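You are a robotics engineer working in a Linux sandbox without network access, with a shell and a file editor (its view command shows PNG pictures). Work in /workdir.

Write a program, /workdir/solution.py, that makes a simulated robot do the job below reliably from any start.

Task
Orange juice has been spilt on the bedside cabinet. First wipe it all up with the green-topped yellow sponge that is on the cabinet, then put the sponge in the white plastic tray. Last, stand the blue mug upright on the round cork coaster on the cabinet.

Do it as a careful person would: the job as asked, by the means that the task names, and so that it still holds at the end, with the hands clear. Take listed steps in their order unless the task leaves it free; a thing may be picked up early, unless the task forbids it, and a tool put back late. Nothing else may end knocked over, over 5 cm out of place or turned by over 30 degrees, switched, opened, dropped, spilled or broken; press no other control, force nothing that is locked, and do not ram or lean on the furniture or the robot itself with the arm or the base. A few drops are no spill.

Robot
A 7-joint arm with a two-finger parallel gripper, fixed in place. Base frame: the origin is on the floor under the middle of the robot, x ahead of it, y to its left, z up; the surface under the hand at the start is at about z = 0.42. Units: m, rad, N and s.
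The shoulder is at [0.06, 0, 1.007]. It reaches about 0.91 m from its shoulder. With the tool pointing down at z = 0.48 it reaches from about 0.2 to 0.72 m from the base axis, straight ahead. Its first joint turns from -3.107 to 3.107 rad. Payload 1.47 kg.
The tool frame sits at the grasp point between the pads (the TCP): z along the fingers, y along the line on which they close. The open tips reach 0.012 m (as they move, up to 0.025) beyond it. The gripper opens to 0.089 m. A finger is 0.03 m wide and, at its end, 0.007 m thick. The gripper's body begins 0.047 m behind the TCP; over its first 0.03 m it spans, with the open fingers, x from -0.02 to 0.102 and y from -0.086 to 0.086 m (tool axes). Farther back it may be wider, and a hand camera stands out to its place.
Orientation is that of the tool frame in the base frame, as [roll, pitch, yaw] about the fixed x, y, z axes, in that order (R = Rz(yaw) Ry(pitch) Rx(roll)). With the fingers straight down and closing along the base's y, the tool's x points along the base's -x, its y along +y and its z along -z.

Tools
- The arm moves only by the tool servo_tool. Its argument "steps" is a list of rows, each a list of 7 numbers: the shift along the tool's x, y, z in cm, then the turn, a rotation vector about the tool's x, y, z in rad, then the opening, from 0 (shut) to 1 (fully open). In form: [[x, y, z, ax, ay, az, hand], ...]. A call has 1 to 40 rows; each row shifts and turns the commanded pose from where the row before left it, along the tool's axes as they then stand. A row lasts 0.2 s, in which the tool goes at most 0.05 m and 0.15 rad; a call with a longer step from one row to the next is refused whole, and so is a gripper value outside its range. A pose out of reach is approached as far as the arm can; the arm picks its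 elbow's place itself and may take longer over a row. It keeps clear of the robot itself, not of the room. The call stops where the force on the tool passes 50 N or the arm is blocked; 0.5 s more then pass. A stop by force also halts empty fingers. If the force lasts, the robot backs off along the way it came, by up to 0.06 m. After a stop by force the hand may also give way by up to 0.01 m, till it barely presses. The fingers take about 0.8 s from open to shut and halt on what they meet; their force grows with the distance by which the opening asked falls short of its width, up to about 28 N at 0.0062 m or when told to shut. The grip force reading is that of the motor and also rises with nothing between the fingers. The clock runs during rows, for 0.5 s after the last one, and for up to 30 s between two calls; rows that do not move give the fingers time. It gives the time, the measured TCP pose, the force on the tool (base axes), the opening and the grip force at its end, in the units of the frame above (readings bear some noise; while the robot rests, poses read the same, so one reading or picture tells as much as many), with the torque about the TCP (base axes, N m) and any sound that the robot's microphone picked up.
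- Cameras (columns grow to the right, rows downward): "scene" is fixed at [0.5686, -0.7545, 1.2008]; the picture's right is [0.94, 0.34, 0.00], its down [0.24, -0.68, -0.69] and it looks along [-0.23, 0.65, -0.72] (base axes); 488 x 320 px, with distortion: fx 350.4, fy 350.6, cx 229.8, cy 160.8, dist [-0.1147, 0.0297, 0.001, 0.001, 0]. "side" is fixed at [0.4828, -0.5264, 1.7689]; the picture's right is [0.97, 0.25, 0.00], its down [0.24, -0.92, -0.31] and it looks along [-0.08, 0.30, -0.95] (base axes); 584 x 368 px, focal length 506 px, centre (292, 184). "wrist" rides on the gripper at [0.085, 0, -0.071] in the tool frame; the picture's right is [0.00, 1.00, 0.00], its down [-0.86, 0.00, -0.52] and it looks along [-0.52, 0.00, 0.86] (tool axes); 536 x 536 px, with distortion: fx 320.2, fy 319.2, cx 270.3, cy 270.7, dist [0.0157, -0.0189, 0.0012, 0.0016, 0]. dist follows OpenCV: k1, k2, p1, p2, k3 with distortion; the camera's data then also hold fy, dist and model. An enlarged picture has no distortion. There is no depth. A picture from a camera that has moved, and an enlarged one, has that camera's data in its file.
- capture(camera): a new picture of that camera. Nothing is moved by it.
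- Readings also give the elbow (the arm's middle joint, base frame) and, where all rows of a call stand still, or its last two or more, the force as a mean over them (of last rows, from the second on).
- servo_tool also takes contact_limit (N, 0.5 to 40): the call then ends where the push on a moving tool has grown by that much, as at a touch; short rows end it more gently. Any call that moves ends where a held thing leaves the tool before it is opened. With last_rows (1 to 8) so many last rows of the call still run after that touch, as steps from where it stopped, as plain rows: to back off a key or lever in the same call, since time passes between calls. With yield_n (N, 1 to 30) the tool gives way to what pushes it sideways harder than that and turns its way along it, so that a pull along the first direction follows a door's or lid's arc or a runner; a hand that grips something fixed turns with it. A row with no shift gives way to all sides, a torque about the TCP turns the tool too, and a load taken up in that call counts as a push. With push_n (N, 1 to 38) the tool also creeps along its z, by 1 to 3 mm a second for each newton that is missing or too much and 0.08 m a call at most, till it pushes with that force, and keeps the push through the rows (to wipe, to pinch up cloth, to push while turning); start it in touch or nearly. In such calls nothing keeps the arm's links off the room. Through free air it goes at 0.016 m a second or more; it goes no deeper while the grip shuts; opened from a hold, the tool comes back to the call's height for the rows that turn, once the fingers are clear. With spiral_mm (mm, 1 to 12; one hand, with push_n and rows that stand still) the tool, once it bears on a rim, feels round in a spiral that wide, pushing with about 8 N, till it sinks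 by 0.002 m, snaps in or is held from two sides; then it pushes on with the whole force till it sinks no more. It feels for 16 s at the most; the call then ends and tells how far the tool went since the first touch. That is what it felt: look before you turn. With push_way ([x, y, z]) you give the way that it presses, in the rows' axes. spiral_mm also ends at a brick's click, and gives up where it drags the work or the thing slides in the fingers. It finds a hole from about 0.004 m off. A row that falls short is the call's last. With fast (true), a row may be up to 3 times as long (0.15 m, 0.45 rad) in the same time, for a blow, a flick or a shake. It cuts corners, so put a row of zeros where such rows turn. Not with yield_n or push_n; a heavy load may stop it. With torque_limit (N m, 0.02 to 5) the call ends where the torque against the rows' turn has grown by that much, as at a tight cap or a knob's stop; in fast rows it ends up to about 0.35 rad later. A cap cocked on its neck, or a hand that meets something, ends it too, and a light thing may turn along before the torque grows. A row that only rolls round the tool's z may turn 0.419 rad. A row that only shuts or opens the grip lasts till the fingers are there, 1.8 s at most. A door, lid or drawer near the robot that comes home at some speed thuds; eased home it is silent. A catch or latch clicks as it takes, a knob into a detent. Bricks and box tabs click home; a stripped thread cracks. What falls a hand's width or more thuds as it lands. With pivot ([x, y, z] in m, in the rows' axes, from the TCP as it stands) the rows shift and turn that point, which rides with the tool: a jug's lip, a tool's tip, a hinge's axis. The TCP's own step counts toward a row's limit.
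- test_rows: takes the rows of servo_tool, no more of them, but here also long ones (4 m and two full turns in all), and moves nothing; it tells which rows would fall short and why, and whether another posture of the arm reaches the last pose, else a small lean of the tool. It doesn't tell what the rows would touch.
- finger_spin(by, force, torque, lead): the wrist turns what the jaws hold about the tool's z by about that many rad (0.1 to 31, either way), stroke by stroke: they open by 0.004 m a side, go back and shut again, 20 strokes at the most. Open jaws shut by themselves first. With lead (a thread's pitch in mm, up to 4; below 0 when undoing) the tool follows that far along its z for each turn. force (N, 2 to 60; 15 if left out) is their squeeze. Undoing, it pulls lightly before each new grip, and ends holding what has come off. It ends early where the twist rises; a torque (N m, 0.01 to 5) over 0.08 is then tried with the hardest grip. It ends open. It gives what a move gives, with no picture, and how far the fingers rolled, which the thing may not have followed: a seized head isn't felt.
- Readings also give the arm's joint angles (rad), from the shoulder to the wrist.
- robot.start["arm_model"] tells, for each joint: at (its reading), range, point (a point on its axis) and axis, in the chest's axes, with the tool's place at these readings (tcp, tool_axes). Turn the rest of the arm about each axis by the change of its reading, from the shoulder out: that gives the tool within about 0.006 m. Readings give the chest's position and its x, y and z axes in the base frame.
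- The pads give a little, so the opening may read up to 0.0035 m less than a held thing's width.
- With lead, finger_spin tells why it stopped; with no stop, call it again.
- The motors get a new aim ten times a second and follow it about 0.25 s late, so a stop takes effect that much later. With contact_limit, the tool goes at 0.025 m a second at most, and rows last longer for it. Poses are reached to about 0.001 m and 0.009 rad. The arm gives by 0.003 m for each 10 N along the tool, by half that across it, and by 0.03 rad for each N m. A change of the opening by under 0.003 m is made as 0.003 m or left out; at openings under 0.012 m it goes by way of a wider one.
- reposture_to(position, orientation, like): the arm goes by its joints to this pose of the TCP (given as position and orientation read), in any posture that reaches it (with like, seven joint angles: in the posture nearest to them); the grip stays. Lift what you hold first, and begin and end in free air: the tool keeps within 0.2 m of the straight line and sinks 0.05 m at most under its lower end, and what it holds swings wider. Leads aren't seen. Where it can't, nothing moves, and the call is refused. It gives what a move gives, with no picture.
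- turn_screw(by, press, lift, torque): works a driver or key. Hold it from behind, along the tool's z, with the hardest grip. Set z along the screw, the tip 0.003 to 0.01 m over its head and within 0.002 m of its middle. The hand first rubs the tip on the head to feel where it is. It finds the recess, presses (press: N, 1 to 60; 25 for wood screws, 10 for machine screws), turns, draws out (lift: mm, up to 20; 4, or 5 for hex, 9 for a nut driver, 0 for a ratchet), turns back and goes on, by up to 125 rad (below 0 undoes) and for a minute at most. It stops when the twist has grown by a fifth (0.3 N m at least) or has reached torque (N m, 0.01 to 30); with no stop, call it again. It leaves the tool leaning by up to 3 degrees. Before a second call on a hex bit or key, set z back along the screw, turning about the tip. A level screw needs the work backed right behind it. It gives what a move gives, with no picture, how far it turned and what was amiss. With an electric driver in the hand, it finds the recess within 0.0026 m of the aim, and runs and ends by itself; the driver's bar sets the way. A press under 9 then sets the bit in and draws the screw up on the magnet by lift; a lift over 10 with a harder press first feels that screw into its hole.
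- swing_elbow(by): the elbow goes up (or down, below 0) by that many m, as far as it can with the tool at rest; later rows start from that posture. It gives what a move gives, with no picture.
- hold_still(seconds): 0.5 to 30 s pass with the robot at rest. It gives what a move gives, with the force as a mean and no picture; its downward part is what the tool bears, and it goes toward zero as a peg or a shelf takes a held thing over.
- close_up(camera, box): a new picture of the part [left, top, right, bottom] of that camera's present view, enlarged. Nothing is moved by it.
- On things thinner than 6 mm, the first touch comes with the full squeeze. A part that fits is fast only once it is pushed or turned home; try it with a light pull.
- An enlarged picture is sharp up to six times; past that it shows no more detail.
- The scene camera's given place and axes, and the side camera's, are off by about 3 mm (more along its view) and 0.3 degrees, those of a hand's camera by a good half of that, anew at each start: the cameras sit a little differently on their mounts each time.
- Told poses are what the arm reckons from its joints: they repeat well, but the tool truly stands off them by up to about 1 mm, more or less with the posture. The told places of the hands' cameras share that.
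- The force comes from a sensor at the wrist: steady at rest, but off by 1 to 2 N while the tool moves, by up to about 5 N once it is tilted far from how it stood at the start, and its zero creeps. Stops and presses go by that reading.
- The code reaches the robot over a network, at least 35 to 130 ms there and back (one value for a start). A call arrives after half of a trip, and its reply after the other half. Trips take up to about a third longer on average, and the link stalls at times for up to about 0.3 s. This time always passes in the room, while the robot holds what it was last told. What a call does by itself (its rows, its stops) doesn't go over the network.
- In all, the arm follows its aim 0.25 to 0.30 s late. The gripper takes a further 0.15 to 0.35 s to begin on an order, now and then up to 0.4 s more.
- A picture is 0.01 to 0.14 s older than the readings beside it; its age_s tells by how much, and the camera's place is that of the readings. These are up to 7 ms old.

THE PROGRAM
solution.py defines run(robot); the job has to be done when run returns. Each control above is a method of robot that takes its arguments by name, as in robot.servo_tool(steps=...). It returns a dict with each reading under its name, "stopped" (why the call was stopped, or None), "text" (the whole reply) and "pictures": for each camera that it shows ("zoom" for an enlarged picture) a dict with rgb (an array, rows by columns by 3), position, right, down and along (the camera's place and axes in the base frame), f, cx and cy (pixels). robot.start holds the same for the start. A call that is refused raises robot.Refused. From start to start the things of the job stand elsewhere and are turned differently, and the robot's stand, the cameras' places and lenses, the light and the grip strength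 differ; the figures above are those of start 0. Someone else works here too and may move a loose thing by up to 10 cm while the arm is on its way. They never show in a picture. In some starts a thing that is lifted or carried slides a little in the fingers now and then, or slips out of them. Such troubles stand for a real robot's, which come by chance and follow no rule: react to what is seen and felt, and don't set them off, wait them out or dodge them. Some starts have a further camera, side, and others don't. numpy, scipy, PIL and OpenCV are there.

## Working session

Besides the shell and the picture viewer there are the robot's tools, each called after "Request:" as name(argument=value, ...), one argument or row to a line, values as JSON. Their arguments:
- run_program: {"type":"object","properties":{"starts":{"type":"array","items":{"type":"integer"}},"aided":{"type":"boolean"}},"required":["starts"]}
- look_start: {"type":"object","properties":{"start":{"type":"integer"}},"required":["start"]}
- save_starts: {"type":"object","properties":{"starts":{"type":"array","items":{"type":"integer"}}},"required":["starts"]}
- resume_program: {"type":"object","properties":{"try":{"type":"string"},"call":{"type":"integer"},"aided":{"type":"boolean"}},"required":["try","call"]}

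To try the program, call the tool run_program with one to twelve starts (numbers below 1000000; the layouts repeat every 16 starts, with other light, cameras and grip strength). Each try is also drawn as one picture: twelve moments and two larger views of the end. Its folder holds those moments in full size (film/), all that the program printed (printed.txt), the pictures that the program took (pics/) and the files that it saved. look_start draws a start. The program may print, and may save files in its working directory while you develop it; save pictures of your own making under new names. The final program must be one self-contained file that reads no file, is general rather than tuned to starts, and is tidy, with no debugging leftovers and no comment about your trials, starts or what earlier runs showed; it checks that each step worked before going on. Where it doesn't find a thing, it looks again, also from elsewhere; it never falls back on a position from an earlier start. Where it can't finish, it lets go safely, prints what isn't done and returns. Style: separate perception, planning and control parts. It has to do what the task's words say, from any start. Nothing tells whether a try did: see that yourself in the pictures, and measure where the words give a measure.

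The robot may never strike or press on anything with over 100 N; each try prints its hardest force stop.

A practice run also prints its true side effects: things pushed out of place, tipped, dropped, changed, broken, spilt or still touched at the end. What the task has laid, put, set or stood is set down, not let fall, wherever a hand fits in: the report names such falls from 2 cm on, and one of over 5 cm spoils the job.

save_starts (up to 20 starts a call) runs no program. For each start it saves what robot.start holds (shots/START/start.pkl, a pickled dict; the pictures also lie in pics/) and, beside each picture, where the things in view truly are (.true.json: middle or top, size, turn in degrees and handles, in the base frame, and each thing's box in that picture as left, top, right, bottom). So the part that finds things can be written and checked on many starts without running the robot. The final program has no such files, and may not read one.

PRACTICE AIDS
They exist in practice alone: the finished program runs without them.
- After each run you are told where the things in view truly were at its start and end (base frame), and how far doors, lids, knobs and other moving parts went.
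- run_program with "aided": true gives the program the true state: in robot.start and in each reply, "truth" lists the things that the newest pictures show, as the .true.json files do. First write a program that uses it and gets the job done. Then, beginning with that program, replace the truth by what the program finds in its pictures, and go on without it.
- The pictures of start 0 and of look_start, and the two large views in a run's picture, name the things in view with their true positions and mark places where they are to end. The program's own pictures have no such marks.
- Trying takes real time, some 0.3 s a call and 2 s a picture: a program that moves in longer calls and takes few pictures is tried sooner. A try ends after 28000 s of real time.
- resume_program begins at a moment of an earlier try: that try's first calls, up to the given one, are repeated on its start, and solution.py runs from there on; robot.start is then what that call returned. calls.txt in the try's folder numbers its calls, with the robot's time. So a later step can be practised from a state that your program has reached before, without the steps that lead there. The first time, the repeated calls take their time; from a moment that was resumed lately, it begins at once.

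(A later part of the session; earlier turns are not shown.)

```bash
cd /workdir && cat src/c_*.py
```

```text
# ======================================================================================
# Planning: holds, strokes and routes that keep clear of the room
# ======================================================================================

FAR = 3.0
# Obstacles are boxes, each from its low corner to its high one.
FURNITURE = np.array([
    [(0.201, -FAR, 0.0), (FAR, FAR, FAR)],  # wall
    [(0.185, -0.14, 0.49), (FAR, 0.105, 0.605)],  # switch panel
    [(0.186, 0.335, 0.0), (FAR, FAR, FAR)],  # headboard, which bulges in three steps
    [(0.174, 0.335, 0.56), (FAR, FAR, FAR)],
    [(0.165, 0.335, 0.63), (FAR, FAR, FAR)],
    [(-FAR, 0.412, 0.0), (FAR, FAR, 0.667)],  # bed
    [(-FAR, -FAR, 0.0), (-0.203, -0.2, 0.662)],  # sofa
    [(0.0, -0.36, 0.0), (0.19, -0.2, 0.5)],  # telephone
])
MOUNTING_PLATE = np.array([[(-0.17, -0.22, 0.68), (0.17, 0.22, 0.76)]])  # in the base frame, with the margin that the arm keeps
MUG_BOX = np.array([[(-0.04, -0.04, 0.0), (0.078, 0.04, TOP_Z + MUG_HEIGHT)]])

# In the tool's frame: the room that the hand's body takes on its way in, and that the fingers sweep as they shut on the mug.
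PALM_BOXES = np.array([[(-0.022, -0.086, -FAR), (0.022, 0.086, -0.047)], [(0.0, -0.02, -FAR), (0.102, 0.02, -0.052)],
                       [(-0.057, -0.02, -FAR), (0.0, 0.02, -0.083)]])
FINGER_BOXES = np.array([[(-0.015, low, -0.047), (0.015, low + 0.021, 0.015)] for low in (-0.06, 0.039)])

SHOULDER = (0.06, 0.0, 1.007)
ARM_LENGTH, WRIST_BEHIND, WRIST_ASIDE = 0.64, 0.247, 0.076
TWIST_LIMIT, SWIVEL_LIMIT = 2.9, 0.4
# The wrist's housing about the tool's axis, with room for it to swivel either way.
WRIST_SHAPE = np.vstack([(rings(0.045, (-0.078, -0.01, 0.055), 8) + (WRIST_ASIDE, 0.0, 0.0))
                         @ Rotation.from_rotvec((0.0, swivel, 0.0)).as_matrix() for swivel in (-SWIVEL_LIMIT, SWIVEL_LIMIT)])
# Where the tool leans far, the housing may come to lie on any side.
WRIST_RING = np.roll(rings(WRIST_ASIDE + 0.045, (-0.06, 0.04), 16), -1, axis=1)
STEEP = 0.8

SPONGE_HOLD_HEIGHT, SPONGE_HOLD_OPENING = 0.035, 0.042
# Holds with which the mug is easily taken anew: when it stands, and when it lies with its mouth along x.
UPRIGHT_HOLDS = [Pose(0.0, 0.0, 0.06, turn) for turn in (0.0, math.pi)]
LYING_HOLDS = [Pose(0.03, 0.0, 0.045, math.pi, 0.8)]
LANE_SPACING, STROKE_OVERRUN = 0.02, 0.025
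NO_ROOM = 3.0


def tray_walls():
    x, y, z = TRAY_SIZE[0] / 2, TRAY_SIZE[1] / 2, TOP_Z + TRAY_HEIGHT
    return np.array([[(-x, -y, 0), (TRAY_WALL - x, y, z)], [(x - TRAY_WALL, -y, 0), (x, y, z)],
                     [(-x, -y, 0), (x, TRAY_WALL - y, z)], [(-x, y - TRAY_WALL, 0), (x, y, z)]])


TRAY_WALLS = tray_walls()


def box_distance(points, boxes):
    """The least distance from the points to the boxes; below 0 inside one."""
    outside = np.maximum(boxes[:, :1] - points, points - boxes[:, 1:])
    return float((np.linalg.norm(np.maximum(outside, 0), axis=-1) + np.minimum(outside.max(-1), 0)).min())


def crowding(clearance, wanted=0.025):
    """A cost that is 0 with the wanted clearance, 1 at a touch, and rises steeply past that."""
    return max(0.0, 1 - clearance / wanted) ** 2 + max(0.0, -clearance) * 500


def between(start, goal, stride, turn):
    """The poses on the straight way from start to goal, the goal included."""
    first, change = np.array(astuple(start)), np.subtract(astuple(goal), astuple(start))
    count = max(1, math.ceil(np.linalg.norm(change[:3]) / stride), math.ceil(np.linalg.norm(change[3:]) / turn))
    return [Pose(*(first + change * (i + 1) / count)) for i in range(count)]


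def through(poses, stride, turn):
    """The poses on the way from the first of these poses through all the others."""
    return [pose for start, goal in zip(poses, poses[1:]) for pose in between(start, goal, stride, turn)]


def shifts_up_to(most):
    return [np.zeros(2)] + [most * share * unit(angle) for share in (0.25, 0.5, 0.75, 1.0) for angle in TURNS[::6]]


class Room:
    """The cabinet's surroundings, the arm's reach in them and where things were last seen."""

    def __init__(self, cabinet):
        self.cabinet = cabinet
        self.shoulder = cabinet.inward(SHOULDER)
        self.tray = self.coaster = self.sponge = self.mug = None

    def in_tray(self, place):
        return bool(np.all(np.abs(self.tray.inward((place.x, place.y, 0.0))[:2]) < np.array(TRAY_SIZE) / 2 - TRAY_WALL))

    def floor(self, place):
        """The height of the surface under a thing at this place."""
        if self.in_tray(place):
            return TOP_Z + TRAY_FLOOR
        on_coaster = self.coaster is not None and place.distance(self.coaster) < COASTER_RADIUS
        return TOP_Z + COASTER_HEIGHT * on_coaster

    def azimuth(self, pose):
        return math.atan2(pose.y - self.shoulder[1], pose.x - self.shoulder[0])

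    def twist(self, pose):
        return wrap(pose.heading - self.azimuth(pose))

    def unwound(self, pose):
        """The same pose, with the heading counted so that the wrist is twisted by at most half a turn."""
        return replace(pose, heading=self.azimuth(pose) + self.twist(pose))

    def wrist(self, pose):
        """Where the wrist sits on the tool's axis, and its axes: towards the shoulder, along the tool and sideways."""
        along = pose.rotation[:, 2]
        origin = pose.position - WRIST_BEHIND * along
        back = self.shoulder - origin - (self.shoulder - origin) @ along * along
        back /= np.linalg.norm(back)
        return origin, np.array([back, along, np.cross(along, back)])

    def reaches(self, pose):
        origin, axes = self.wrist(pose)
        return np.linalg.norm(origin + WRIST_ASIDE * axes[0] - self.shoulder) < ARM_LENGTH and abs(self.twist(pose)) < TWIST_LIMIT

    def gap(self, points):
        """How far the points are from the nearest obstacle."""
        gaps = [box_distance(points, FURNITURE), box_distance(self.cabinet.outward(points), MOUNTING_PLATE)]
        gaps += [box_distance(place.inward(points), boxes) for place, boxes in ((self.tray, TRAY_WALLS), (self.mug, MUG_BOX)) if place]
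        return min(gaps)

    def clearance(self, pose, shape):
        """How far the wrist and a shape that rides on the tool are from the nearest obstacle."""
        origin, axes = self.wrist(pose)
        housing = WRIST_SHAPE if -pose.rotation[2, 2] > STEEP else WRIST_RING
        return self.gap(np.vstack([pose.outward(shape), origin + housing @ axes]))

    def cost(self, pose, shape):
        """How awkward a pose is; from NO_ROOM on it is out of the question."""
        if not self.reaches(pose):
            return 1000.0
        clearance = min(self.clearance(pose, shape), pose.outward(HAND_BODY)[:, 2].min() - TOP_Z)
        return crowding(clearance) + 0.5 * max(0.0, abs(self.twist(pose)) - 2.6)

    def eased(self, pose, shape, most):
        """The pose, shifted sideways by no more than most to gain clearance and be in reach."""
        return pose.shifted(*min(shifts_up_to(most), key=lambda shift: self.cost(pose.shifted(*shift), shape)
                                 + 0.05 * math.hypot(*shift) / most))


def plan_route(room, start, goal, shape, height):
    """Waypoints up to at least that height and on to open air near the goal, and from there to the goal.

    The hand turns in the open, along the middle of the cabinet.
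    """
    goal = room.unwound(goal)
    z = max(start.z, goal.z, height)
    up, over = (room.eased(pose.at(z), shape, 0.04) if z > pose.z + 0.005 else pose for pose in (start, goal))
    options = [([up], [over, goal])] if abs(goal.heading - start.heading) < 0.3 and abs(goal.y - start.y) < 0.12 else []
    for x, limit in itertools.product((0.0, -0.04, 0.04, -0.07), (0.26, 0.2, 0.1)):
        first, last = (replace(pose, x=x, y=float(np.clip(pose.y, -limit, limit))) for pose in (up, over))
        options.append(([up, first, last], [over, goal]))

    def cost(option):
        poses = through([start, *option[0], *option[1]], 0.025, 0.2)
        return np.mean(sorted(crowding(room.clearance(pose, shape), 0.04) for pose in poses)[-4:]) + 0.002 * len(poses)

    return min(options, key=cost)


def plan_view(room, target, z, ahead, shape, like):
    """A pose at height z from which the hand's camera has the target so far ahead of the fingers."""
    options = [room.unwound(Pose(*(np.asarray(target) - ahead * unit(like.heading + turn)), z, like.heading + turn, lean))
               for turn in TURNS[::6] for lean in (0.0, -0.25, 0.25)]
    best = min(options, key=lambda pose: room.cost(pose, shape) + abs(pose.lean) + 0.03 * abs(pose.heading - like.heading))
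    return room.eased(best, shape, 0.08)


def plan_sponge_hold(room, sponge, wet):
    """A hold across the sponge's width that also suits wiping the wet points, and the opening to go in with."""
    corners = [] if wet is None else list(itertools.product(*zip(wet.min(0), wet.max(0))))
    closed, options = hand_shape(SPONGE_HOLD_OPENING), []
    for lean in (0.0, -0.15, 0.15, -0.3, 0.3, -0.4):
        wiping = min(max((room.cost(Pose(x, y, TOP_Z + SPONGE_HOLD_HEIGHT, turn, lean), closed) for x, y in corners), default=0.0)
                     for turn in TURNS[::9])
        for opening, turn, roll, aside in itertools.product((FULL_OPENING, 0.08, 0.072), (0.0, math.pi),
                                                            (0.0, -0.12, 0.12, -0.24, 0.24), (0.0, -0.004, 0.004)):
            hold = Pose(0.0, aside, SPONGE_HOLD_HEIGHT, turn, lean, roll)
            pose, slack = hold.on(sponge, room.floor(sponge)), (opening - SPONGE_SIZE[1]) / 2 - abs(aside)
            taking = room.cost(pose, hand_shape(opening))
            cost = taking + min(wiping, 2.0) + crowding(slack, 0.012) + abs(lean) + 2 * abs(roll) + 0.01 * abs(room.twist(pose))
            options.append((cost, taking, hold, opening))
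    _, taking, hold, opening = min(options, key=lambda option: option[0])
    if taking > NO_ROOM:
        raise Setback("there is no room to take the sponge")
    return hold, opening


def plan_strokes(room, wet, hold, shape, like):
    """The corners of a zigzag of overlapping strokes that takes the sponge lengthwise over all the wet points."""

    def allowed(place):
        pose, sole = hold.on(place, TOP_Z), standing(SPONGE_SHAPE, place)[:, :2]
        if room.coaster is not None and np.linalg.norm(sole - room.coaster.xy, axis=1).min() < COASTER_RADIUS + 0.008:
            return False
        return on_cabinet(place.xy, -0.02) and room.reaches(pose) and room.clearance(pose, shape) > 0.01

    def lay_out(yaw):
        axes = np.array([unit(yaw), unit(yaw + math.pi / 2)])
        along, across = axes @ wet.T
        corners, cover = [], np.zeros(len(wet))
        for lane in np.linspace(across.min(), across.max(), math.ceil(np.ptp(across) / LANE_SPACING) + 1):
            under = np.abs(across - lane) < 0.025
            if not under.any():
                continue
            stops = np.arange(along[under].min() - STROKE_OVERRUN, along[under].max() + STROKE_OVERRUN + 0.005, 0.006)
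            places = [Place(*((stop, lane) @ axes), yaw) for stop in stops]
            free = blobs(np.array([[allowed(place) for place in places]]), 4)
            if free:
                first, last = np.flatnonzero(free[0])[[0, -1]]
                corners += [places[first], places[last]][::-1 if len(corners) % 4 else 1]
                cover += under * np.clip(np.minimum(along - stops[first], stops[last] - along) / 0.04 + 1, 0, 1)
        poses = [room.unwound(hold.on(place, TOP_Z)) for place in corners]
        if not poses:
            return -math.inf, poses
        joins = min(room.clearance(pose, shape) for pose in through(poses, 0.02, 0.1))
        return np.minimum(cover, 1).mean() + 0.1 * np.minimum(cover, 2).mean() - 0.02 * crowding(joins) - 0.002 * abs(poses[0].heading - like.heading), poses

    poses = max((lay_out(yaw) for yaw in TURNS[::9]), key=lambda option: option[0])[1]
    if not poses:
        raise Setback("there is no room to wipe")
    return poses


def plan_mug_spot(room, coaster):
    """Where the mug is to stand: on the coaster's middle, or as near to it as the furniture allows."""
    spots = [Place(*(coaster.xy + shift)) for shift in shifts_up_to(0.006)]
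    return min(spots, key=lambda spot: crowding(room.gap(standing(MUG_BODY, spot)), 0.012) + 10 * spot.distance(coaster))


def plan_landing(room, spot, hold, shape, like, turns=TURNS):
    """The pose at which to set a held thing of that shape down at the spot, and its cost."""
    options = []
    for turn in turns:
        place = replace(spot, yaw=like.heading - hold.heading + turn)
        pose = room.unwound(hold.on(place, room.floor(place)))
        cost = room.cost(pose, hand_shape(FULL_OPENING)) + crowding(room.gap(standing(shape, place, room.floor(place))))
        options.append((pose, cost + 0.005 * abs(pose.heading - like.heading)))
    return min(options, key=lambda option: option[1])


def plan_free_place(room, thing, hold, retakes):
    """A bare and roomy place beside the tray where a thing can be set down, and be taken anew with one of these holds."""
    hand, options = hand_shape(FULL_OPENING), []
    for x, y, turn in itertools.product(np.arange(-0.12, 0.11, 0.03), np.arange(0.18, 0.31, 0.02), TURNS[::4]):
        place = Place(x, y, turn)
        points = standing(np.vstack([thing.shape, thing.bulges]), place)
        gap = min(room.gap(points), (np.array(CABINET_SIZE) / 2 + 0.01 - np.abs(points[:, :2])).min())
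        if room.coaster is not None:
            gap = min(gap, np.linalg.norm(points[:, :2] - room.coaster.xy, axis=1).min() - COASTER_RADIUS + 0.01)
        if gap > 0.0 and not room.in_tray(place):
            setting = room.cost(hold.on(place, TOP_Z), hand)
            retaking = min(NO_ROOM, *(room.cost(retake.on(place, TOP_Z), hand) for retake in retakes))
            options.append((setting + retaking + 2 * crowding(gap, 0.05) + abs(x), setting, place))
    _, setting, place = min(options, key=lambda option: option[0], default=(0.0, math.inf, None))
    if setting > NO_ROOM:
        raise Setback(f"there is no free place for the {thing.name}")
    return place


def plan_mug_hold(room, mug, spot):
    """A hold round the mug's body, clear of its handle, with which it can best be taken and stood at the spot."""
    shape, options = hand_shape(FULL_OPENING), []
    handle_costs = np.array([crowding(room.gap(standing(HANDLE_SHAPE, replace(spot, yaw=turn)))) for turn in TURNS])
    for lean in np.arange(-4, 7) * 0.1:
        height = 0.06 + 0.025 * abs(lean)
        hand_costs = np.array([room.cost(Pose(spot.x, spot.y, room.floor(spot) + height, turn, lean), shape) for turn in TURNS])
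        for steps, turn in enumerate(TURNS):
            if abs(math.sin(turn)) < 0.78:
                hold = Pose(0.0, 0.0, height, wrap(turn), lean)
                taking = room.cost(hold.on(mug, room.floor(mug)), shape)
                landing = min((hand_costs + np.roll(handle_costs, steps)).min(), NO_ROOM)
                options.append((taking + landing + 0.5 * lean ** 2 + 0.3 * math.sin(turn) ** 4, taking, hold))
    _, taking, hold = min(options, key=lambda option: option[0])
    if taking > NO_ROOM:
        raise Setback("there is no room to take the mug")
    return hold


def can_stand_up(hold):
    """Whether the mug can be stood on the cabinet with this hold."""
    return abs(hold.lean) < 1.01 and hold.outward(HAND_BODY)[:, 2].min() > 0.015


def holds_at(turn, lean):
    """The best hold on the mug's body from this direction, and one on its handle where that lies in the hand's way.

    Each comes with its cost, the opening to go in with and the width that is gripped.
    """
    towards_wrist = -math.copysign(1.0, lean) * unit(turn)
    options = []
    for height, short in itertools.product((0.017, 0.03, 0.0475, 0.06, 0.07, 0.078), (0.0, 0.005, 0.01)):
        hold = Pose(*(short * towards_wrist), height, turn, lean)
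        gap = min(box_distance(hold.inward(MUG_SHAPE), PALM_BOXES), box_distance(hold.inward(HANDLE_SHAPE), FINGER_BOXES))
        options.append((crowding(gap, 0.008) + 30 * short + 8 * abs(height - MUG_MIDDLE[2]), hold, FULL_OPENING, MUG.width))
    yield min(options, key=lambda option: option[0])
    if towards_wrist[0] > 0.85 and math.sin(abs(lean)) > 0.6:
        for opening in (0.034, 0.05):
            cost = 1.0 + 4 * towards_wrist[1] ** 2 + crowding(opening - HANDLE_WIDTH, 0.04)
            yield cost, Pose(0.072, 0.0, 0.056, turn, lean), opening, HANDLE_WIDTH


def plan_righting_hold(room, mug):
    """A hold on the mug, however it has fallen, with the opening to go in with and the width that is gripped.

    Where there is room, it is one with which the mug can be stood up.
    """
    floor, options = room.floor(Place(*mug.outward(MUG_MIDDLE)[:2])), []
    for turn, lean in itertools.product(wrap(TURNS[::2]), np.arange(-21, 26) * 0.1):
        steepness = -mug.compose(Pose(0.0, 0.0, 0.0, turn, lean)).rotation[2, 2]
        for fit, hold, opening, width in holds_at(turn, lean) if steepness > 0.5 else ():
            pose, hand = mug.compose(hold), hand_shape(opening)
            taking = fit + room.cost(pose, hand) + crowding(pose.outward(hand)[:, 2].min() - floor, 0.015)
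            detour = 0.5 * lean ** 2 if can_stand_up(hold) else 1.5
            options.append((taking + detour - steepness + 0.01 * abs(room.twist(pose)), taking, (hold, opening, width)))
    _, taking, best = min(options, key=lambda option: option[0])
    if taking > 2 * NO_ROOM:
        raise Setback("there is no room to take the fallen mug")
    return best


def plan_lying(thing, hold):
    """The held mug and the hold on it, referred to the mug as it is to be laid on its side, with its mouth along x.

    Its handle goes as low as the fingers allow; from there the mug rolls on until the handle lies on the cabinet.
    """
    options = []
    for roll in np.linspace(-0.7, 0.7, 14):
        rotation = Rotation.from_euler("zyx", (math.pi * (hold.lean < 0) - hold.heading, math.pi / 2, roll)).as_matrix()
        lying = Pose.of((0.0, 0.0, MUG_RADIUS) - rotation @ MUG_MIDDLE, rotation)
        lowest = lying.outward(np.vstack([HANDLE_SHAPE, hold.outward(hand_shape(FULL_OPENING))]))[:, 2].min()
        options.append((crowding(lowest, 0.005) + rotation[2, 0] + 0.3 * roll ** 2, lying))
    _, lying = min(options, key=lambda option: option[0])
    _, aside, up = lying.rotation[:, 0]
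    shape, travel = lying.outward(MUG_SHAPE), math.copysign(MUG_RADIUS * (math.asin(up) + 0.8), aside)
    return replace(thing, shape=shape, bulges=np.vstack([shape, shape + (0.0, travel, 0.0)])), lying.compose(hold)
```

```bash
cd /workdir && cat src/d_*.py src/e_*.py
```

```text
# ======================================================================================
# Control: the arm, the gripper and the cameras
# ======================================================================================

TRAVEL_Z, CARRY_Z = 0.6, 0.525
ROWS_PER_CALL = 40
WIPE_STRIDE = 0.015


class Arm:
    """Takes the tool through poses of the cabinet's frame, and knows what it holds."""

    def __init__(self, robot):
        self.robot, self.readings = robot, robot.start
        self.room = Room(Place())
        self.asked_opening = FULL_OPENING
        self.thing = self.hold = None

    @property
    def pose(self):
        """The measured pose; its heading tells which way round the wrist is twisted."""
        cabinet, joints = self.room.cabinet, self.readings["joint angles"]
        rotation = about_z(-cabinet.yaw) @ Rotation.from_euler("xyz", self.readings["orientation"]).as_matrix()
        pose = Pose.of(cabinet.inward(self.readings["position"]), rotation)
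        twisted = self.room.azimuth(pose) - joints[4] - joints[6]
        return replace(pose, heading=twisted + wrap(pose.heading - twisted))

    @property
    def opening(self):
        return min(self.readings["opening"], FULL_OPENING)

    @property
    def load(self):
        """Points on what the hand holds, in the tool's frame."""
        return self.hold.inward(self.thing.shape) if self.thing else np.empty((0, 3))

    @property
    def shape(self):
        return np.vstack([hand_shape(self.opening), self.load])

    def grips(self, thing):
        """Whether the fingers bear on something as wide as that thing."""
        return abs(self.opening - thing.width) < 0.006 and self.readings["grasp_force"] > 2.5

    def raised(self, pose):
        """The pose at the height at which the load passes over all that is on the cabinet."""
        return pose.shifted(dz=CARRY_Z - pose.outward(self.load)[:, 2].min())

    def look(self, camera="wrist"):
        """A new picture, with the hand marked as hiding what is behind it."""
        view, pose = View(self.robot.capture(camera=camera)["pictures"][camera], self.room.cabinet), self.pose
        for side in (-1, 1):
            view.hide(pose.outward(finger_shape(self.opening, side) * (1.3, 1.0, 1.0) + (0, 0, 0.003)))
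        if camera != "wrist":
            view.hide(pose.outward(HAND_BODY))
        return view

    def follow(self, start, poses, **options):
        """Run through closely spaced poses, a row for each; gives the reason if the robot stops short."""
        rows = []
        for last, pose in zip([start] + poses, poses):
            shift = last.rotation.T @ (pose.position - last.position)
            turn = Rotation.from_matrix(last.rotation.T @ pose.rotation).as_rotvec()
            rows.append([float(value) for value in (*(100 * shift), *turn, self.asked_opening / FULL_OPENING)])
        for first in range(0, len(rows), ROWS_PER_CALL):
            self.readings = self.robot.servo_tool(steps=rows[first:first + ROWS_PER_CALL], **options)
            if self.readings["stopped"]:
                return self.readings["stopped"]
        return None

    def move(self, *goals, stride=0.03):
        """Go through free air along straight lines."""
        start = self.pose
        poses = through([start, *goals], stride, 0.13)
        stop = self.follow(start, poses + poses[-1:] * 2)
        if stop:
            raise Setback(f"the arm {stop}")
        if np.abs(self.pose.outward(np.eye(3) * 0.1) - goals[-1].outward(np.eye(3) * 0.1)).max() > 0.012:
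            raise Setback("the arm did not get where it was sent")

    def straighten(self):
        """Where there is room for it, untwist the arm about the joints whose axes have come into line.

        That keeps the elbow the right way round and the wrist's housing turned towards the shoulder.
        """
        worst = math.inf
        for _ in range(6):
            joints = np.array(self.readings["joint angles"])
            twists = joints[[2, 4]] * (abs(joints[1]) < 0.45, -self.pose.rotation[2, 2] > STEEP)
            last, worst = worst, np.abs(twists).max()
            if not SWIVEL_LIMIT < worst < last - 0.1 or self.room.gap(self.pose.outward(self.shape)) < 0.035:
                return
            joints[[2, 4]] -= np.clip(twists, -0.7, 0.7)
            joints[[0, 6]] += np.clip(twists, -0.7, 0.7)
            try:
                self.readings = self.robot.reposture_to(position=self.readings["position"], like=np.clip(joints, -3.05, 3.05).tolist(),
                                                        orientation=self.readings["orientation"])
            except self.robot.Refused:
                return
            if self.readings["stopped"]:
                raise Setback(f"the arm {self.readings['stopped']}")

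    def travel(self, goal, height=TRAVEL_Z):
        to_open_air, to_goal = plan_route(self.room, self.pose, goal, self.shape, height)
        self.move(*to_open_air)
        self.straighten()
        self.move(*to_goal)

    def feel(self, goal, force):
        """Go slowly towards the goal; tells whether something is in the way, felt twice with that force."""
        for _ in range(2):
            start = self.pose
            poses = between(start, replace(goal, heading=start.heading + wrap(goal.heading - start.heading)), 0.004, 0.03)
            if not self.follow(start, poses + poses[-1:], contact_limit=force):
                return False
        return True

    def grip(self, opening):
        self.asked_opening = opening
        pose = self.pose
        self.follow(pose, [pose] * 3)

    def release(self):
        self.thing = self.hold = None
        self.grip(FULL_OPENING)

    def rub(self, corners, force):
        """Press straight down with a steady force and slide through the given poses."""
        start = self.pose
        poses = through([start] + [pose.at(start.z) for pose in corners], WIPE_STRIDE, 0.1)
        stop = self.follow(start, [start] * 4 + poses + poses[-1:], push_n=force, push_way=(-start.rotation[2]).tolist())
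        if stop:
            raise Setback(f"the wiping {stop}")


# ======================================================================================
# The job
# ======================================================================================

OVERVIEW = Pose(0.0, 0.26, 0.8, math.pi / 2)
# Points of the cabinet to look at in a search, each with the heading to look from.
LOOKOUTS = [((0.0, 0.24), 0.5 * math.pi), ((0.0, 0.0), 0.0), ((-0.06, -0.26), 0.0),
            ((-0.06, -0.24), -0.5 * math.pi), ((0.06, 0.26), 0.0), ((-0.08, 0.26), 0.8 * math.pi)]
LOOK_Z = 0.71
WIPE_FORCE = 5.0
ATTEMPTS = 8


class Job:
    """The steps of the job.  Each one checks its result, and can be begun afresh after a setback."""

    def __init__(self, robot):
        self.robot, self.arm = robot, Arm(robot)
        self.spill = self.wet = None
        self.sponge_laid = self.mug_tried = False
        self.wiped = self.sponge_stowed = self.mug_stood = False

    @property
    def room(self):
        return self.arm.room

    # ---------------------------------------------------------------- looking

    def look_at(self, target, ahead=-0.03, heading=None):
        """Go to where the hand's camera has a point of the cabinet well in sight, and take a picture."""
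        arm = self.arm
        like = arm.pose if heading is None else replace(arm.pose, heading=heading)
        arm.travel(plan_view(self.room, target, LOOK_Z, 0.05 if arm.thing else ahead, arm.shape, like))
        return arm.look()

    def search(self, name, finder, near=None):
        """Look for a thing near where it is thought to be, and then from one lookout after another."""
        for target, heading in ([(near.xy, None)] if near else []) + LOOKOUTS:
            found = finder(self.look_at(target, heading=heading))
            if found is not None:
                return found
        raise Setback(f"the {name} is nowhere to be seen")

    def look_for_tray(self, near):
        self.room.tray = self.search("tray", lambda view: find_tray([view], self.room.tray), near)

    def sponge_in(self, view):
        sponge = find_sponge(view)
        return sponge and find_sponge(view, self.room.floor(sponge))

    def mug_in(self, view):
        rough = spot_mug(view)
        return rough and find_mug(view, self.room.floor(rough))

    def coaster_in(self, view, least_share=0.35):
        view.hide(standing(TRAY_SHAPE * 1.04, self.room.tray))
        if self.arm.thing:
            view.hide(self.arm.pose.outward(self.arm.hold.inward(MUG_BODY * (1.08, 1.08, 1.0))))
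        return find_coaster(view, least_share)

    def juice_in(self, view):
        """The wet points in a view and the map of what is in sight, with the known things left out."""
        arm, room = self.arm, self.room
        for shape, place in ((TRAY_SHAPE * 1.04, room.tray), (COASTER_SHAPE * 1.15, room.coaster),
                             (SPONGE_SHAPE * 1.15, room.sponge)):
            if place:
                view.hide(standing(shape, place))
        if arm.thing:
            view.hide(arm.pose.outward(arm.load * 1.2))
        return find_juice(view, self.spill)

    def get_bearings(self):
        """Find the cabinet, by way of the tray that stands in its middle, and then what is on it."""
        arm = self.arm
        arm.room = Room(Place())
        tray = find_tray([arm.look(camera) for camera in self.robot.start["pictures"]])
        if tray is None:
            arm.move(replace(arm.pose, z=OVERVIEW.z, heading=wrap(arm.pose.heading + 0.7)))
            raise Setback("the tray is nowhere to be seen")
        arm.room = Room(tray if unit(tray.yaw) @ tray.xy > 0 else replace(tray, yaw=wrap(tray.yaw + math.pi)))
        arm.straighten()
        arm.travel(OVERVIEW)
        cabinet = find_cabinet([arm.look()], Place()) or self.search("cabinet", lambda view: find_cabinet([view], Place()))
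        room = arm.room = Room(self.room.cabinet.compose(cabinet))
        view = arm.look()
        room.tray = find_tray([view], Place()) or self.search("tray", lambda view: find_tray([view], Place()))
        room.coaster = find_coaster(view) or self.search("coaster", find_coaster)
        room.sponge, room.mug = self.sponge_in(view), self.mug_in(view)

        def spill_in(view):
            wet = self.juice_in(view)[0]
            return wet if len(wet) else None

        spill = spill_in(view)
        self.spill = self.wet = self.search("spill", spill_in) if spill is None else spill

    # ---------------------------------------------------------------- taking and setting down

    def reach_round(self, thing, goal, short=0.0):
        """Feel the open fingers forward to the goal, or to so far short of it; where one lands on an edge, try beside it."""
        arm = self.arm
        for aside in (0.0, 0.003, -0.003):
            if aside:
                back = goal.inward(arm.pose.position) * (1.0, 0.0, 1.0) + (0.0, aside, -0.006)
                arm.move(goal.shifted(*(goal.rotation @ back)))
            if not arm.feel(goal.stepped(aside), 4.0) or np.linalg.norm(arm.pose.position - goal.position) < short:
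                return
        raise Setback(f"the fingers met something at the {thing.name}")

    def close_in(self, thing, place, hold, stages, refind):
        """Lower the open fingers round a thing, and look at it anew from each stage above the hold."""
        arm, planned, floor = self.arm, place, self.room.floor(place)
        arm.travel(hold.on(place, floor).shifted(dz=stages[0]))
        for stage in (*stages[1:], 0.0):
            place = refind(arm.look())
            if place is None or place.distance(planned) > 0.008 or abs(place.yaw - planned.yaw) > 0.12:
                raise Setback(f"the {thing.name} is not where it was")
            self.reach_round(thing, hold.on(place, floor).shifted(dz=stage))

    def check_hold(self):
        """Make sure that the thing is still in the hand, and note how far the mug has slid in the fingers."""
        arm = self.arm
        thing = arm.thing
        if not arm.grips(thing):
            arm.release()
            raise Setback(f"the {thing.name} is not in the hand")
        hold = measure_hold(arm.look(), arm.pose, arm.hold) if thing is MUG else None
        if hold and np.linalg.norm(hold.position - arm.hold.position) > 0.007:
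            arm.hold = hold

    def hover(self, spot, stand_off=0.0):
        """Carry the load to above the spot, or to so far short of it, as the hand's camera sees it."""
        arm = self.arm
        landing, _ = plan_landing(self.room, spot, arm.hold, arm.thing.bulges, arm.pose)
        goal = arm.raised(landing).shifted(*(-stand_off * unit(landing.heading)))
        goal = self.room.eased(goal, arm.shape, 0.03 + stand_off)
        arm.travel(goal, goal.z)
        self.check_hold()

    def set_down(self, spot):
        """Lower the load from where it hovers until it stands on the spot, let go and rise."""
        arm, room = self.arm, self.room
        for stage, leeway in ((0.045, 0.01), (0.02, 0.003), (-0.015, 0.0)):
            landing, cost = plan_landing(room, spot, arm.hold, arm.thing.bulges, arm.pose, np.radians((-5, 0, 5)))
            if cost > NO_ROOM:
                raise Setback(f"there is no room to set the {arm.thing.name} down")
            goal = landing.shifted(dz=stage)
            touched = arm.feel(room.eased(goal, arm.shape, leeway) if leeway else goal, arm.thing.touch)
            self.check_hold()
            if touched:
                break
        if not touched or arm.pose.outward(arm.load)[:, 2].min() > room.floor(spot) + arm.thing.sag:
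            raise Setback(f"the {arm.thing.name} did not come down on its place")
        arm.release()
        if arm.feel(arm.pose.shifted(dz=0.05), 6.0):
            raise Setback("the fingers are caught")

    def park(self, retakes):
        """Set the load down on a free place."""
        arm = self.arm
        place = plan_free_place(self.room, arm.thing, arm.hold, retakes)
        goal = arm.raised(arm.hold.on(place, TOP_Z))
        arm.travel(goal, goal.z)
        self.check_hold()
        self.set_down(place)

    # ---------------------------------------------------------------- the sponge

    def take_sponge(self):
        arm, room = self.arm, self.room
        sponge = room.sponge = self.search("sponge", self.sponge_in, room.sponge)
        hold, opening = plan_sponge_hold(room, sponge, self.wet)

        def refind(view):
            seen = self.sponge_in(view)
            return seen and replace(seen, yaw=sponge.yaw + wrap(2 * (seen.yaw - sponge.yaw)) / 2)

        arm.asked_opening = opening
        self.close_in(SPONGE, sponge, hold, (0.095, 0.045), refind)
        arm.grip(SPONGE_HOLD_OPENING)
        arm.thing, arm.hold, room.sponge = SPONGE, replace(hold, y=0.0, roll=0.0), None
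        pose = arm.pose
        arm.move(pose.shifted(dz=0.04), replace(pose, z=pose.z + 0.08, roll=0.0), stride=0.02)
        self.check_hold()

    def juice_left(self):
        """The points that are still wet; what is hidden or in shadow is looked at again from another side."""
        unseen, wet = self.spill, []
        for heading in (None, 0.5 * math.pi, 0.0, math.pi):
            points, top = self.juice_in(self.look_at((unseen.min(0) + unseen.max(0)) / 2, heading=heading))
            wet.append(points)
            unseen = unseen[~top.seen[top.cells(unseen)]]
            if len(unseen) < 0.01 * len(self.spill):
                break
        if len(unseen) > 0.3 * len(self.spill):
            raise Setback("a part of the spill is out of sight")
        return np.vstack(wet)

    def wipe_up(self):
        arm = self.arm
        if not arm.thing:
            self.take_sponge()
        corners = plan_strokes(self.room, self.wet, arm.hold, arm.shape, arm.pose)
        arm.travel(corners[0].shifted(dz=0.035), CARRY_Z + SPONGE_HOLD_HEIGHT)
        self.check_hold()
        if not arm.feel(corners[0].shifted(dz=-0.01), SPONGE.touch):
            raise Setback("the sponge did not come down on the cabinet")
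        arm.rub(corners[1:] + corners[-2::-1] + corners[1:], WIPE_FORCE)
        wet = self.juice_left()
        if len(wet):
            self.wet, self.spill = wet, np.vstack([self.spill, wet])
            raise Setback("some juice is left")
        self.wet, self.wiped = None, True

    def stow_sponge(self):
        arm, room = self.arm, self.room
        self.sponge_stowed = False
        if not self.sponge_laid:
            if not arm.thing:
                self.take_sponge()
            self.hover(room.tray)
            tray = find_tray([arm.look("scene")], room.tray)
            if tray is None or tray.distance(room.tray) > 0.025:
                self.look_for_tray(tray or room.tray)
                self.hover(room.tray)
            self.set_down(room.tray)
            self.sponge_laid = True
        room.sponge = self.search("sponge", spot_sponge, room.tray)
        self.sponge_stowed = self.sponge_laid = room.in_tray(room.sponge)
        if not self.sponge_stowed:
            raise Setback("the sponge is not in the tray")

    # ---------------------------------------------------------------- the mug

    def take_mug(self, mug):
        arm, room = self.arm, self.room
        floor, room.mug = room.floor(mug), None
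        hold = plan_mug_hold(room, mug, plan_mug_spot(room, room.coaster))

        def refind(view):
            seen = find_rim(view, mug, floor)
            return seen and replace(seen, yaw=mug.yaw)

        self.close_in(MUG, mug, hold, (0.09, 0.055), refind)
        arm.grip(0.0)
        arm.thing, arm.hold = MUG, hold
        self.check_hold()
        arm.move(arm.raised(arm.pose), stride=0.015)
        self.check_hold()

    def take_fallen_mug(self, mug, views):
        arm = self.arm
        hold, arm.asked_opening, width = plan_righting_hold(self.room, mug)
        arm.travel(mug.compose(hold).stepped(ahead=-0.08))
        planned, mug = mug, fit_mug(views + [arm.look()], Place(*mug.outward(MUG_MIDDLE)[:2]))
        if np.abs(mug.outward(MUG_SHAPE) - planned.outward(MUG_SHAPE)).max() > 0.02:
            raise Setback("the mug is not where it was")
        self.reach_round(MUG, mug.compose(hold), short=0.008)
        arm.grip(0.0)
        arm.thing, arm.hold = replace(MUG, width=width, sag=0.03), hold
        self.check_hold()
        arm.move(arm.raised(arm.pose), stride=0.015)
        self.check_hold()

    def right_mug(self):
        """Make sure that the mug stands upright.  Where it has to be, it is first laid where there is more room."""
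        arm, room = self.arm, self.room
        room.mug = None
        self.look_for_tray(room.tray)
        for _ in range(3):
            near = self.search("mug", spot_mug, spot_mug(arm.look("scene")))
            views = [self.look_at(near.xy, heading=heading) for heading in (-0.5 * math.pi, 0.0, 0.5 * math.pi)]
            mug, rims = fit_mug(views, near), [rim for rim in map(self.mug_in, views) if rim]
            if mug is None:
                raise Setback("the mug is out of sight")
            if mug.rotation[2, 2] > 0.5 and any(a.distance(b) < 0.006 for a, b in itertools.combinations(rims, 2)):
                return
            self.take_fallen_mug(mug, views)
            if can_stand_up(arm.hold):
                self.park(UPRIGHT_HOLDS)
            else:
                arm.thing, arm.hold = plan_lying(arm.thing, arm.hold)
                self.park(LYING_HOLDS)
        raise Setback("the mug does not stand upright")

    def stand_mug(self):
        arm, room = self.arm, self.room
        if arm.thing is not MUG:
            if self.mug_tried:
                self.let_go()
                self.right_mug()
                self.stow_sponge()
            self.mug_tried = True
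            self.take_mug(self.search("mug", self.mug_in, spot_mug(arm.look("scene"))))
        self.hover(room.coaster, stand_off=0.05)
        room.coaster = (self.coaster_in(arm.look()) or self.coaster_in(arm.look("scene"), 0.6)
                        or self.search("coaster", self.coaster_in, room.coaster))
        spot = plan_mug_spot(room, room.coaster)
        if plan_landing(room, spot, arm.hold, HANDLE_SHAPE, arm.pose)[1] > NO_ROOM:
            self.park(UPRIGHT_HOLDS)
            raise Setback("the mug has to be taken with another hold")
        self.hover(spot)
        self.set_down(spot)
        view = self.look_at(spot.xy)
        mug = find_rim(view, spot, room.floor(spot))
        view.hide(standing(MUG_BODY * (1.06, 1.06, 1.0), mug or spot, room.floor(spot)))
        room.coaster = self.coaster_in(view, 0.2) or room.coaster
        if mug is None or mug.distance(room.coaster) > COASTER_RADIUS - MUG_RADIUS + 0.002:
            raise Setback("the mug does not stand on the coaster")
        self.mug_stood = True

    # ---------------------------------------------------------------- setbacks

    def recover(self):
        """Rise into free air, and see whether the hand still holds its load."""
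        arm = self.arm
        with suppress(Setback):
            if arm.thing:
                self.check_hold()
        height = max(arm.pose.z, TRAVEL_Z - 0.02)
        if arm.pose.z < height:
            arm.feel(arm.pose.at(height), 8.0)
        if arm.pose.z < height - 0.01:
            arm.feel(replace(arm.pose, x=arm.pose.x / 2, z=height), 8.0)

    def persist(self, step):
        """Run a step until it has worked, or else end with an empty hand; tells whether it has worked."""
        for _ in range(ATTEMPTS):
            try:
                step()
                return True
            except (Setback, self.robot.Refused) as setback:
                print("Setback:", setback)
                self.recover()
        self.let_go()
        return False

    def let_go(self):
        """Set down what the hand holds: on a free place if that works, else on what is below it."""
        arm = self.arm
        with suppress(Setback, self.robot.Refused):
            if arm.thing:
                self.park([arm.hold])
        if arm.thing:
            arm.feel(arm.pose.at(TOP_Z + 0.02), arm.thing.touch)
            arm.release()
        self.recover()


def run(robot):
    job = Job(robot)
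    if job.persist(job.get_bearings):
        for step in (job.wipe_up, job.stow_sponge, job.stand_mug):
            job.persist(step)
    results = {"wiping up the juice": job.wiped, "putting the sponge in the tray": job.sponge_stowed,
               "standing the mug on the coaster": job.mug_stood}
    if all(results.values()):
        print("Done: the juice is wiped up, the sponge is in the tray and the mug stands on the coaster.")
    else:
        print("Not done:", "; ".join(name for name, done in results.items() if not done))
```

```bash
cd /workdir && cat dev/log.py dev/drop.py dev/lk.py dev/summ.py dev/ev.py dev/ed.py dev/build.sh
```

```text
# ---- development logging ----
_run = run
_LOG = []
def _print(*a): _LOG.append(' '.join(str(x) for x in a))
import builtins
def print(*a):
    _print("PRINT", *a); builtins.print(*[str(x)[:130] for x in a])
def _fk(model, q, chest=(0,0,1.007)):
    P=np.array(model['point'],float)+chest; A=np.array(model['axis'],float)
    for i in range(7):
        R=Rotation.from_rotvec(A[i]*(q[i]-model['at'][i])).as_matrix()
        P[i+1:]=(P[i+1:]-P[i])@R.T+P[i]; A[i+1:]=A[i+1:]@R.T
    return P,A
def _wrist_gap(model, q, room):
    P,A=_fk(model,q); a=A[5]; u=A[4]; v=np.cross(a,u)
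    pts=np.array([P[5]+a*t+0.045*(math.cos(k)*u+math.sin(k)*v) for t in (-0.078,-0.01,0.055) for k in np.arange(8)*math.pi/4])
    return room.gap(room.cabinet.inward(pts))
class _Spy:
    def __init__(self, robot):
        self._r = robot; self.start = robot.start; self.Refused = robot.Refused; self.n = 0; self.pics = []; self.seen = {}
        self.note(robot.start)
    def note(self, r):
        for t in r.get("truth") or []:
            c = t.get("centre") or t.get("top")
            if c is None: continue
            o = self.seen.get(t["name"])
            if o is None or np.linalg.norm(np.subtract(o, c)) > 0.004:
                if o is not None:
                    a = _JOB[0].arm; rel = a.pose.inward(a.room.cabinet.inward(c))
                    held = a.thing is not None and a.thing.name == t["name"]
                    _print("      truth" if held else "      MOVED", t["name"], np.round(a.room.cabinet.inward(c), 3).tolist(), t.get("yaw"), "tilt", t.get("tilt"))
                self.seen[t["name"]] = c
    def __getattr__(self, name):
        f = getattr(self._r, name)
        def g(**k):
            import inspect
            st = [x.function for x in inspect.stack()[1:8] if x.function not in ("follow", "run", "g", "persist", "<module>", "<listcomp>")]
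            who = "<".join(st[:3])
            try: r = f(**k)
            except self.Refused as e:
                _print("REFUSED", who, name, str(e)[:200]); raise
            self.n += 1
            if "position" in r:
                a = _JOB[0].arm; old = a.readings; a.readings = r; p = a.pose; a.readings = old
                w = _wrist_gap(self.start["arm_model"], r["joint angles"], a.room)
                _print(f"{self.n} t{r['time']:.0f} {who} n{len(k.get('steps', []))} [{p.x:.3f} {p.y:.3f} {p.z:.3f} h{math.degrees(p.heading):.0f} l{p.lean:.2f}] o{r['opening']:.4f} g{r['grasp_force']:.0f} F{np.round(r['ft_force'], 1).tolist()} J{np.round(r['joint angles'], 1).tolist()} W{w:.3f}", (r["stopped"] or "")[:70])
                if "short" in r["text"] or "sound" in r["text"] or "heard" in r["text"]: _print("     TEXT", " | ".join(l for l in r["text"].split("\n") if "short" in l or "sound" in l or "heard" in l)[:300])
            else:
                a = _JOB[0].arm
                _print(f"{self.n} {who} {k.get('camera')}", "" if a.hold is None else "hold " + str(np.round(astuple(a.hold), 3).tolist()))
                if r.get("pictures"): self.pics.append((self.n, who, r["pictures"], r.get("truth"), {x: y for x, y in a.readings.items() if x not in ("truth", "pictures")}, astuple(a.room.cabinet), None if a.hold is None else astuple(a.hold)))
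            self.note(r)
            return r
        return g
_JOB = []
_init = Job.__init__
def _i(self, robot): _init(self, robot); _JOB[:] = [self]
Job.__init__ = _i
def run(robot):
    import pickle
    spy = _Spy(robot)
    try: _run(spy)
    finally:
        pickle.dump(spy.pics, open("looks.pkl", "wb")); open("log.txt", "w").write("\n".join(_LOG) + "\n")

# ---- development: deliberate drops ----
import random
_DROPS = [1]
_follow = Arm.follow
_STATE = {"left": None}
def _follow2(self, start, poses, **options):
    if self.thing is MUG and _DROPS[0] > 0 and not options and len(poses) > 3:
        if _STATE["left"] is None:
            rnd = random.Random(int(abs(self.robot.start["joint angles"][0] * 1000 + self.robot.start["position"][1] * 1e4)) + _DROPS[0] + _SEED)
            _STATE["left"] = rnd.randint(*_RANGE)
        if _STATE["left"] < len(poses) - 2:
            k = _STATE["left"]; _DROPS[0] -= 1; _STATE["left"] = None
            rows = []
            for i, (last, pose) in enumerate(zip([start] + poses, poses)):
                shift = last.rotation.T @ (pose.position - last.position)
                turn = Rotation.from_matrix(last.rotation.T @ pose.rotation).as_rotvec()
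                rows.append([float(v) for v in (*(100 * shift), *turn, 0.0 if i < k else 1.0)])
            self.readings = self.robot.servo_tool(steps=rows[:min(k + 6, 40)])
            self.readings = self.robot.hold_still(seconds=1.5)
            self.asked_opening = FULL_OPENING
            print("DROPPED near", np.round(poses[k].position, 3))
            return "let it fall"
        _STATE["left"] -= len(poses) - 2
    return _follow(self, start, poses, **options)
Arm.follow = _follow2
def _skip(self):
    self.wet, self.wiped = None, True
Job.wipe_up = _skip
_SEED, _RANGE = 0, (6, 30)
import sys,glob,pickle; sys.path.insert(0,'dev')
from geo import *; from core import *
def poseof(st,cab):
    return Pose.of(cab.inward(st['position']),about_z(-cab.yaw)@Rotation.from_euler('xyz',st['orientation']).as_matrix())
class Look:
    def __init__(s,run,rec):
        s.run=run; s.n,s.who,p,s.truth,s.st,c=rec[:6]; s.hold=Pose(*rec[6]) if len(rec)>6 and rec[6] else None
        s.cab=Place(*c); s.cam=list(p)[0]; s.pic=p[s.cam]; s.pose=poseof(s.st,s.cab)
    @property
    def view(s):
        v=View(s.pic,s.cab); op=min(s.st['opening'],FULL_OPENING)
        for side in (-1,1): v.hide(s.pose.outward(finger_shape(op, side) * (1.3, 1.0, 1.0) + (0, 0, 0.003)))
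        if s.cam!='wrist': v.hide(s.pose.outward(HAND_BODY))
        return v
    def thing(s,name):
        c=[t for t in s.truth or [] if t['name']==name]
        return ([t for t in c if 'centre' in t] or c or [None])[0]
    def true(s,name):
        t=s.thing(name)
        if t is None: return None
        c=np.array(t.get('centre') or t.get('top')); yaw=np.radians(t.get('yaw') or 0)
        if name=='mug': c=c-0.019*np.array([*unit(yaw),0])
        p=s.cab.inward(c); return Place(p[0],p[1],wrap(yaw-s.cab.yaw)),p[2]
    def img(s,g=0.7): return (255*(np.asarray(s.pic['rgb'])/255)**g).astype(np.uint8)[:,:,::-1].copy()
def looks(pat):
    for d in sorted(glob.glob(f'runs/{pat}')):
        if os.path.exists(d+'/looks.pkl'):
            for rec in pickle.load(open(d+'/looks.pkl','rb')): yield Look(d[5:],rec)
def dots(im,v,P,col=(0,0,255),r=2):
    for u in v.project(P): cv2.circle(im,(int(u[0]),int(u[1])),r,col,-1)
    return im
def sheet(items,cols=4,w=400,out='dev/o.png'):
    T=[]
    for name,im in items:
        s=w/max(im.shape[:2]); im=cv2.resize(im,None,fx=s,fy=s,interpolation=cv2.INTER_AREA); c=np.zeros((w,w,3),np.uint8); c[:im.shape[0],:im.shape[1]]=im[:w,:w]
        cv2.putText(c,name,(4,16),0,0.5,(0,255,255),1); T.append(c)
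    while len(T)%cols: T.append(np.zeros((w,w,3),np.uint8))
    cv2.imwrite(out,np.vstack([np.hstack(T[i:i+cols]) for i in range(0,len(T),cols)]))
import sys,re,glob
for d in sorted(glob.glob(f'runs/{sys.argv[1]}_*'), key=lambda d:int(d.split('start')[1])):
    try: L=open(d+'/log.txt').read().split('\n')
    except Exception as e: print(d,'no log'); continue
    W=[(float(m.group(1)),l.split()[0]) for l in L if (m:=re.search(r' W(-?[\d.]+)',l)) and 'get_bearings' not in l]
    J=[abs(eval(m.group(1))[4]) for l in L if (m:=re.search(r' J(\[[^\]]*\])',l))]
    print(d,'minW',min(W),'maxJ5',max(J),'straighten',sum('straighten' in l for l in L))
    last=None; prev=""; shown=0
    for l in L:
        if l[:1].isdigit(): prev=l.split()[0]
        if l.startswith('PRINT') and 'Done' not in l or 'REFUSED' in l or 'TEXT' in l or ('stopped' in l and 'as much as' not in l and 'changed by as' not in l and 'changed by' not in l) or 'MOVED' in l and 'grip<' not in pl: shown+=1; shown<=8 and print('   @'+prev,l.strip()[:200])
        m=re.search(r'hold (\[.*\])',l)
        if m:
            if last and m.group(1)!=last and eval(m.group(1))[2]>0.04 and eval(last)[2]>0.04: print('   @'+prev,'hold',last,'->',m.group(1))
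            last=m.group(1)
        if not l.startswith('      '): pl=l
import sys,re,glob
for d in sorted(glob.glob(f'runs/{sys.argv[1]}_*'), key=lambda d:int(d.split('start')[1])):
    L=open(d+'/log.txt').read().split('\n'); on=False; print(d)
    W=min((float(m.group(1)),l.split()[0]) for l in L if (m:=re.search(r' W(-?[\d.]+)',l)) and 'get_bearings' not in l); print('   minW',W)
    k=0; prev=''
    for l in L:
        if l[:1].isdigit(): prev=l.split()[0]
        on|='DROPPED' in l
        if on and ('grip<' in l or 'PRINT' in l or 'MOVED' in l and 'cloth' not in l or 'TEXT' in l or 'REFUSED' in l or 'stopped' in l and 'set_down' not in l):
            l=re.sub(r' J\[.*?\]','',l).replace('_follow2<','').replace('stopped in row','stop').replace(': the force on the tool changed by as much as was asked','')
            k+=1
            if k<int(sys.argv[2] if len(sys.argv)>2 else 24): print('  ',l.strip()[:130])
def sub(path, old, new, count=1):
    path='src/'+path+'.py'; s=open(path).read(); assert s.count(old)>=1, (path, old); open(path,'w').write(s.replace(old,new,count))
def swap(path, start, end, new):
    path='src/'+path+'.py'; s=open(path).read(); a=s.index(start); b=s.index(end,a) if end else len(s); open(path,'w').write(s[:a]+new+s[b:])
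cd /workdir; cat src/[a-e]_*.py > dev/core.py; cat dev/core.py "$@" > solution.py
```

```bash
cd /workdir && sh dev/build.sh && cat dev/t12.py && grep -n "take_fallen\|right_mug\|PRINT\|MOVED" runs/022_start2/log.txt | cut -c1-200 | head -70
```

```text
import sys,time; sys.path.insert(0,'dev')
from lk import *
by={}
for l in looks('019_*'): by.setdefault(l.run,[]).append(l)
out={}
for r in sorted(by,key=lambda r:int(r.split('start')[1])):
    ls=[l for l in by[r] if l.cam=='wrist'][-4:]
    use=[ls[int(i)] for i in sys.argv[1]]
    near=spot_mug(use[0].view)
    t0=time.time(); m=fit_mug([l.view for l in use],near)
    t=ls[0].thing('mug'); cab=ls[0].cab
    c=cab.inward(t['centre']); h=cab.inward(t['handles'][0]); 
    print(r[4:],'%.1fs'%(time.time()-t0),'err',np.round((m.outward((0.019,0,0.0475))-c)*1000),'tilt',round(np.degrees(np.arccos(m.rotation[2,2]))),t['tilt'],'h',np.round(m.inward(h),3), [ (p:=find_mug(l.view)) and np.round(p.xy,3).tolist() for l in ls])
    tr=[l for l in ls if l.thing('white plastic tray')][0].true('white plastic tray')[0]
    co=[l for l in by[r] if l.thing('coaster')][0].true('coaster')[0]
    out[r]=(astuple(m),astuple(cab),(tr.x,tr.y,tr.yaw+np.pi/2),astuple(co))
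pickle.dump(out,open('dev/fits.pkl','wb'))
54:      MOVED sponge [0.003, 0.018, 0.444] None tilt None
55:      MOVED white plastic tray [0.005, 0.01, 0.45] -97.0 tilt 0
57:      MOVED coiled handset cord [-0.032, -0.232, 0.43] None tilt None
58:      MOVED checked cloth [0.01, 0.002, 0.428] None tilt None
60:PRINT DROPPED near [-0.07  -0.186  0.59 ]
61:PRINT Setback: the arm let it fall
66:53 look<right_mug<stand_mug scene 
73:60 look<look_at<right_mug wrist 
76:63 look<look_at<right_mug wrist 
80:67 look<look_at<right_mug wrist 
82:69 t130 straighten<travel<take_fallen_mug n0 [-0.070 -0.171 0.709 h-56 l-0.53] o0.0888 g0 F[0.1, 0.6, -0.4] J[-0.1, 0.8, -0.5, 1.9, 0.2, 1.2, 0.1] W0.118 
84:71 look<take_fallen_mug<right_mug wrist 
86:73 t143 _follow2<grip<take_fallen_mug n3 [-0.153 -0.153 0.467 h-56 l-0.51] o0.0792 g27 F[0.7, 1.2, 3.5] J[-0.3, 1.3, -0.3, 1.8, 0.4, 0.7, 0.0] W0.066 
87:74 t146 _follow2<move<take_fallen_mug n10 [-0.153 -0.152 0.577 h-56 l-0.51] o0.0781 g24 F[1.7, 3.4, -4.0] J[-0.2, 1.0, -0.4, 2.1, 0.4, 0.8, 0.0] W0.145 
102:83 look<right_mug<stand_mug scene 
109:90 look<look_at<right_mug wrist 
112:93 look<look_at<right_mug wrist 
116:97 look<look_at<right_mug wrist 
118:99 t204 straighten<travel<take_fallen_mug n0 [-0.040 0.260 0.710 h-4 l0.60] o0.0883 g0 F[0.6, 0.0, -0.2] J[0.8, 0.6, 0.0, 2.7, 0.6, -0.7, 0.3] W0.063 
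119:100 t205 straighten<travel<take_fallen_mug n0 [-0.040 0.260 0.710 h-4 l0.60] o0.0883 g0 F[0.8, -0.3, -0.4] J[1.1, 0.6, -0.3, 2.8, 0.5, -0.7, 0.5] W0.061 
120:101 t206 straighten<travel<take_fallen_mug n0 [-0.040 0.260 0.710 h-4 l0.60] o0.0883 g0 F[0.6, -0.2, -0.4] J[1.3, 0.6, -0.5, 2.8, 0.3, -0.7, 0.7] W0.061 
122:103 look<take_fallen_mug<right_mug wrist 
123:PRINT Setback: the mug is not where it was
129:109 look<right_mug<stand_mug scene 
136:PRINT Setback: the arm did not get where it was sent
141:119 look<right_mug<stand_mug scene 
144:PRINT Setback: the arm did not get where it was sent
149:125 look<right_mug<stand_mug scene 
152:PRINT Setback: the arm did not get where it was sent
157:131 look<right_mug<stand_mug scene 
160:PRINT Setback: the arm did not get where it was sent
165:137 look<right_mug<stand_mug scene 
174:PRINT Setback: the arm did not get where it was sent
179:147 look<right_mug<stand_mug scene 
182:PRINT Setback: the arm did not get where it was sent
183:PRINT Not done: standing the mug on the coaster
```

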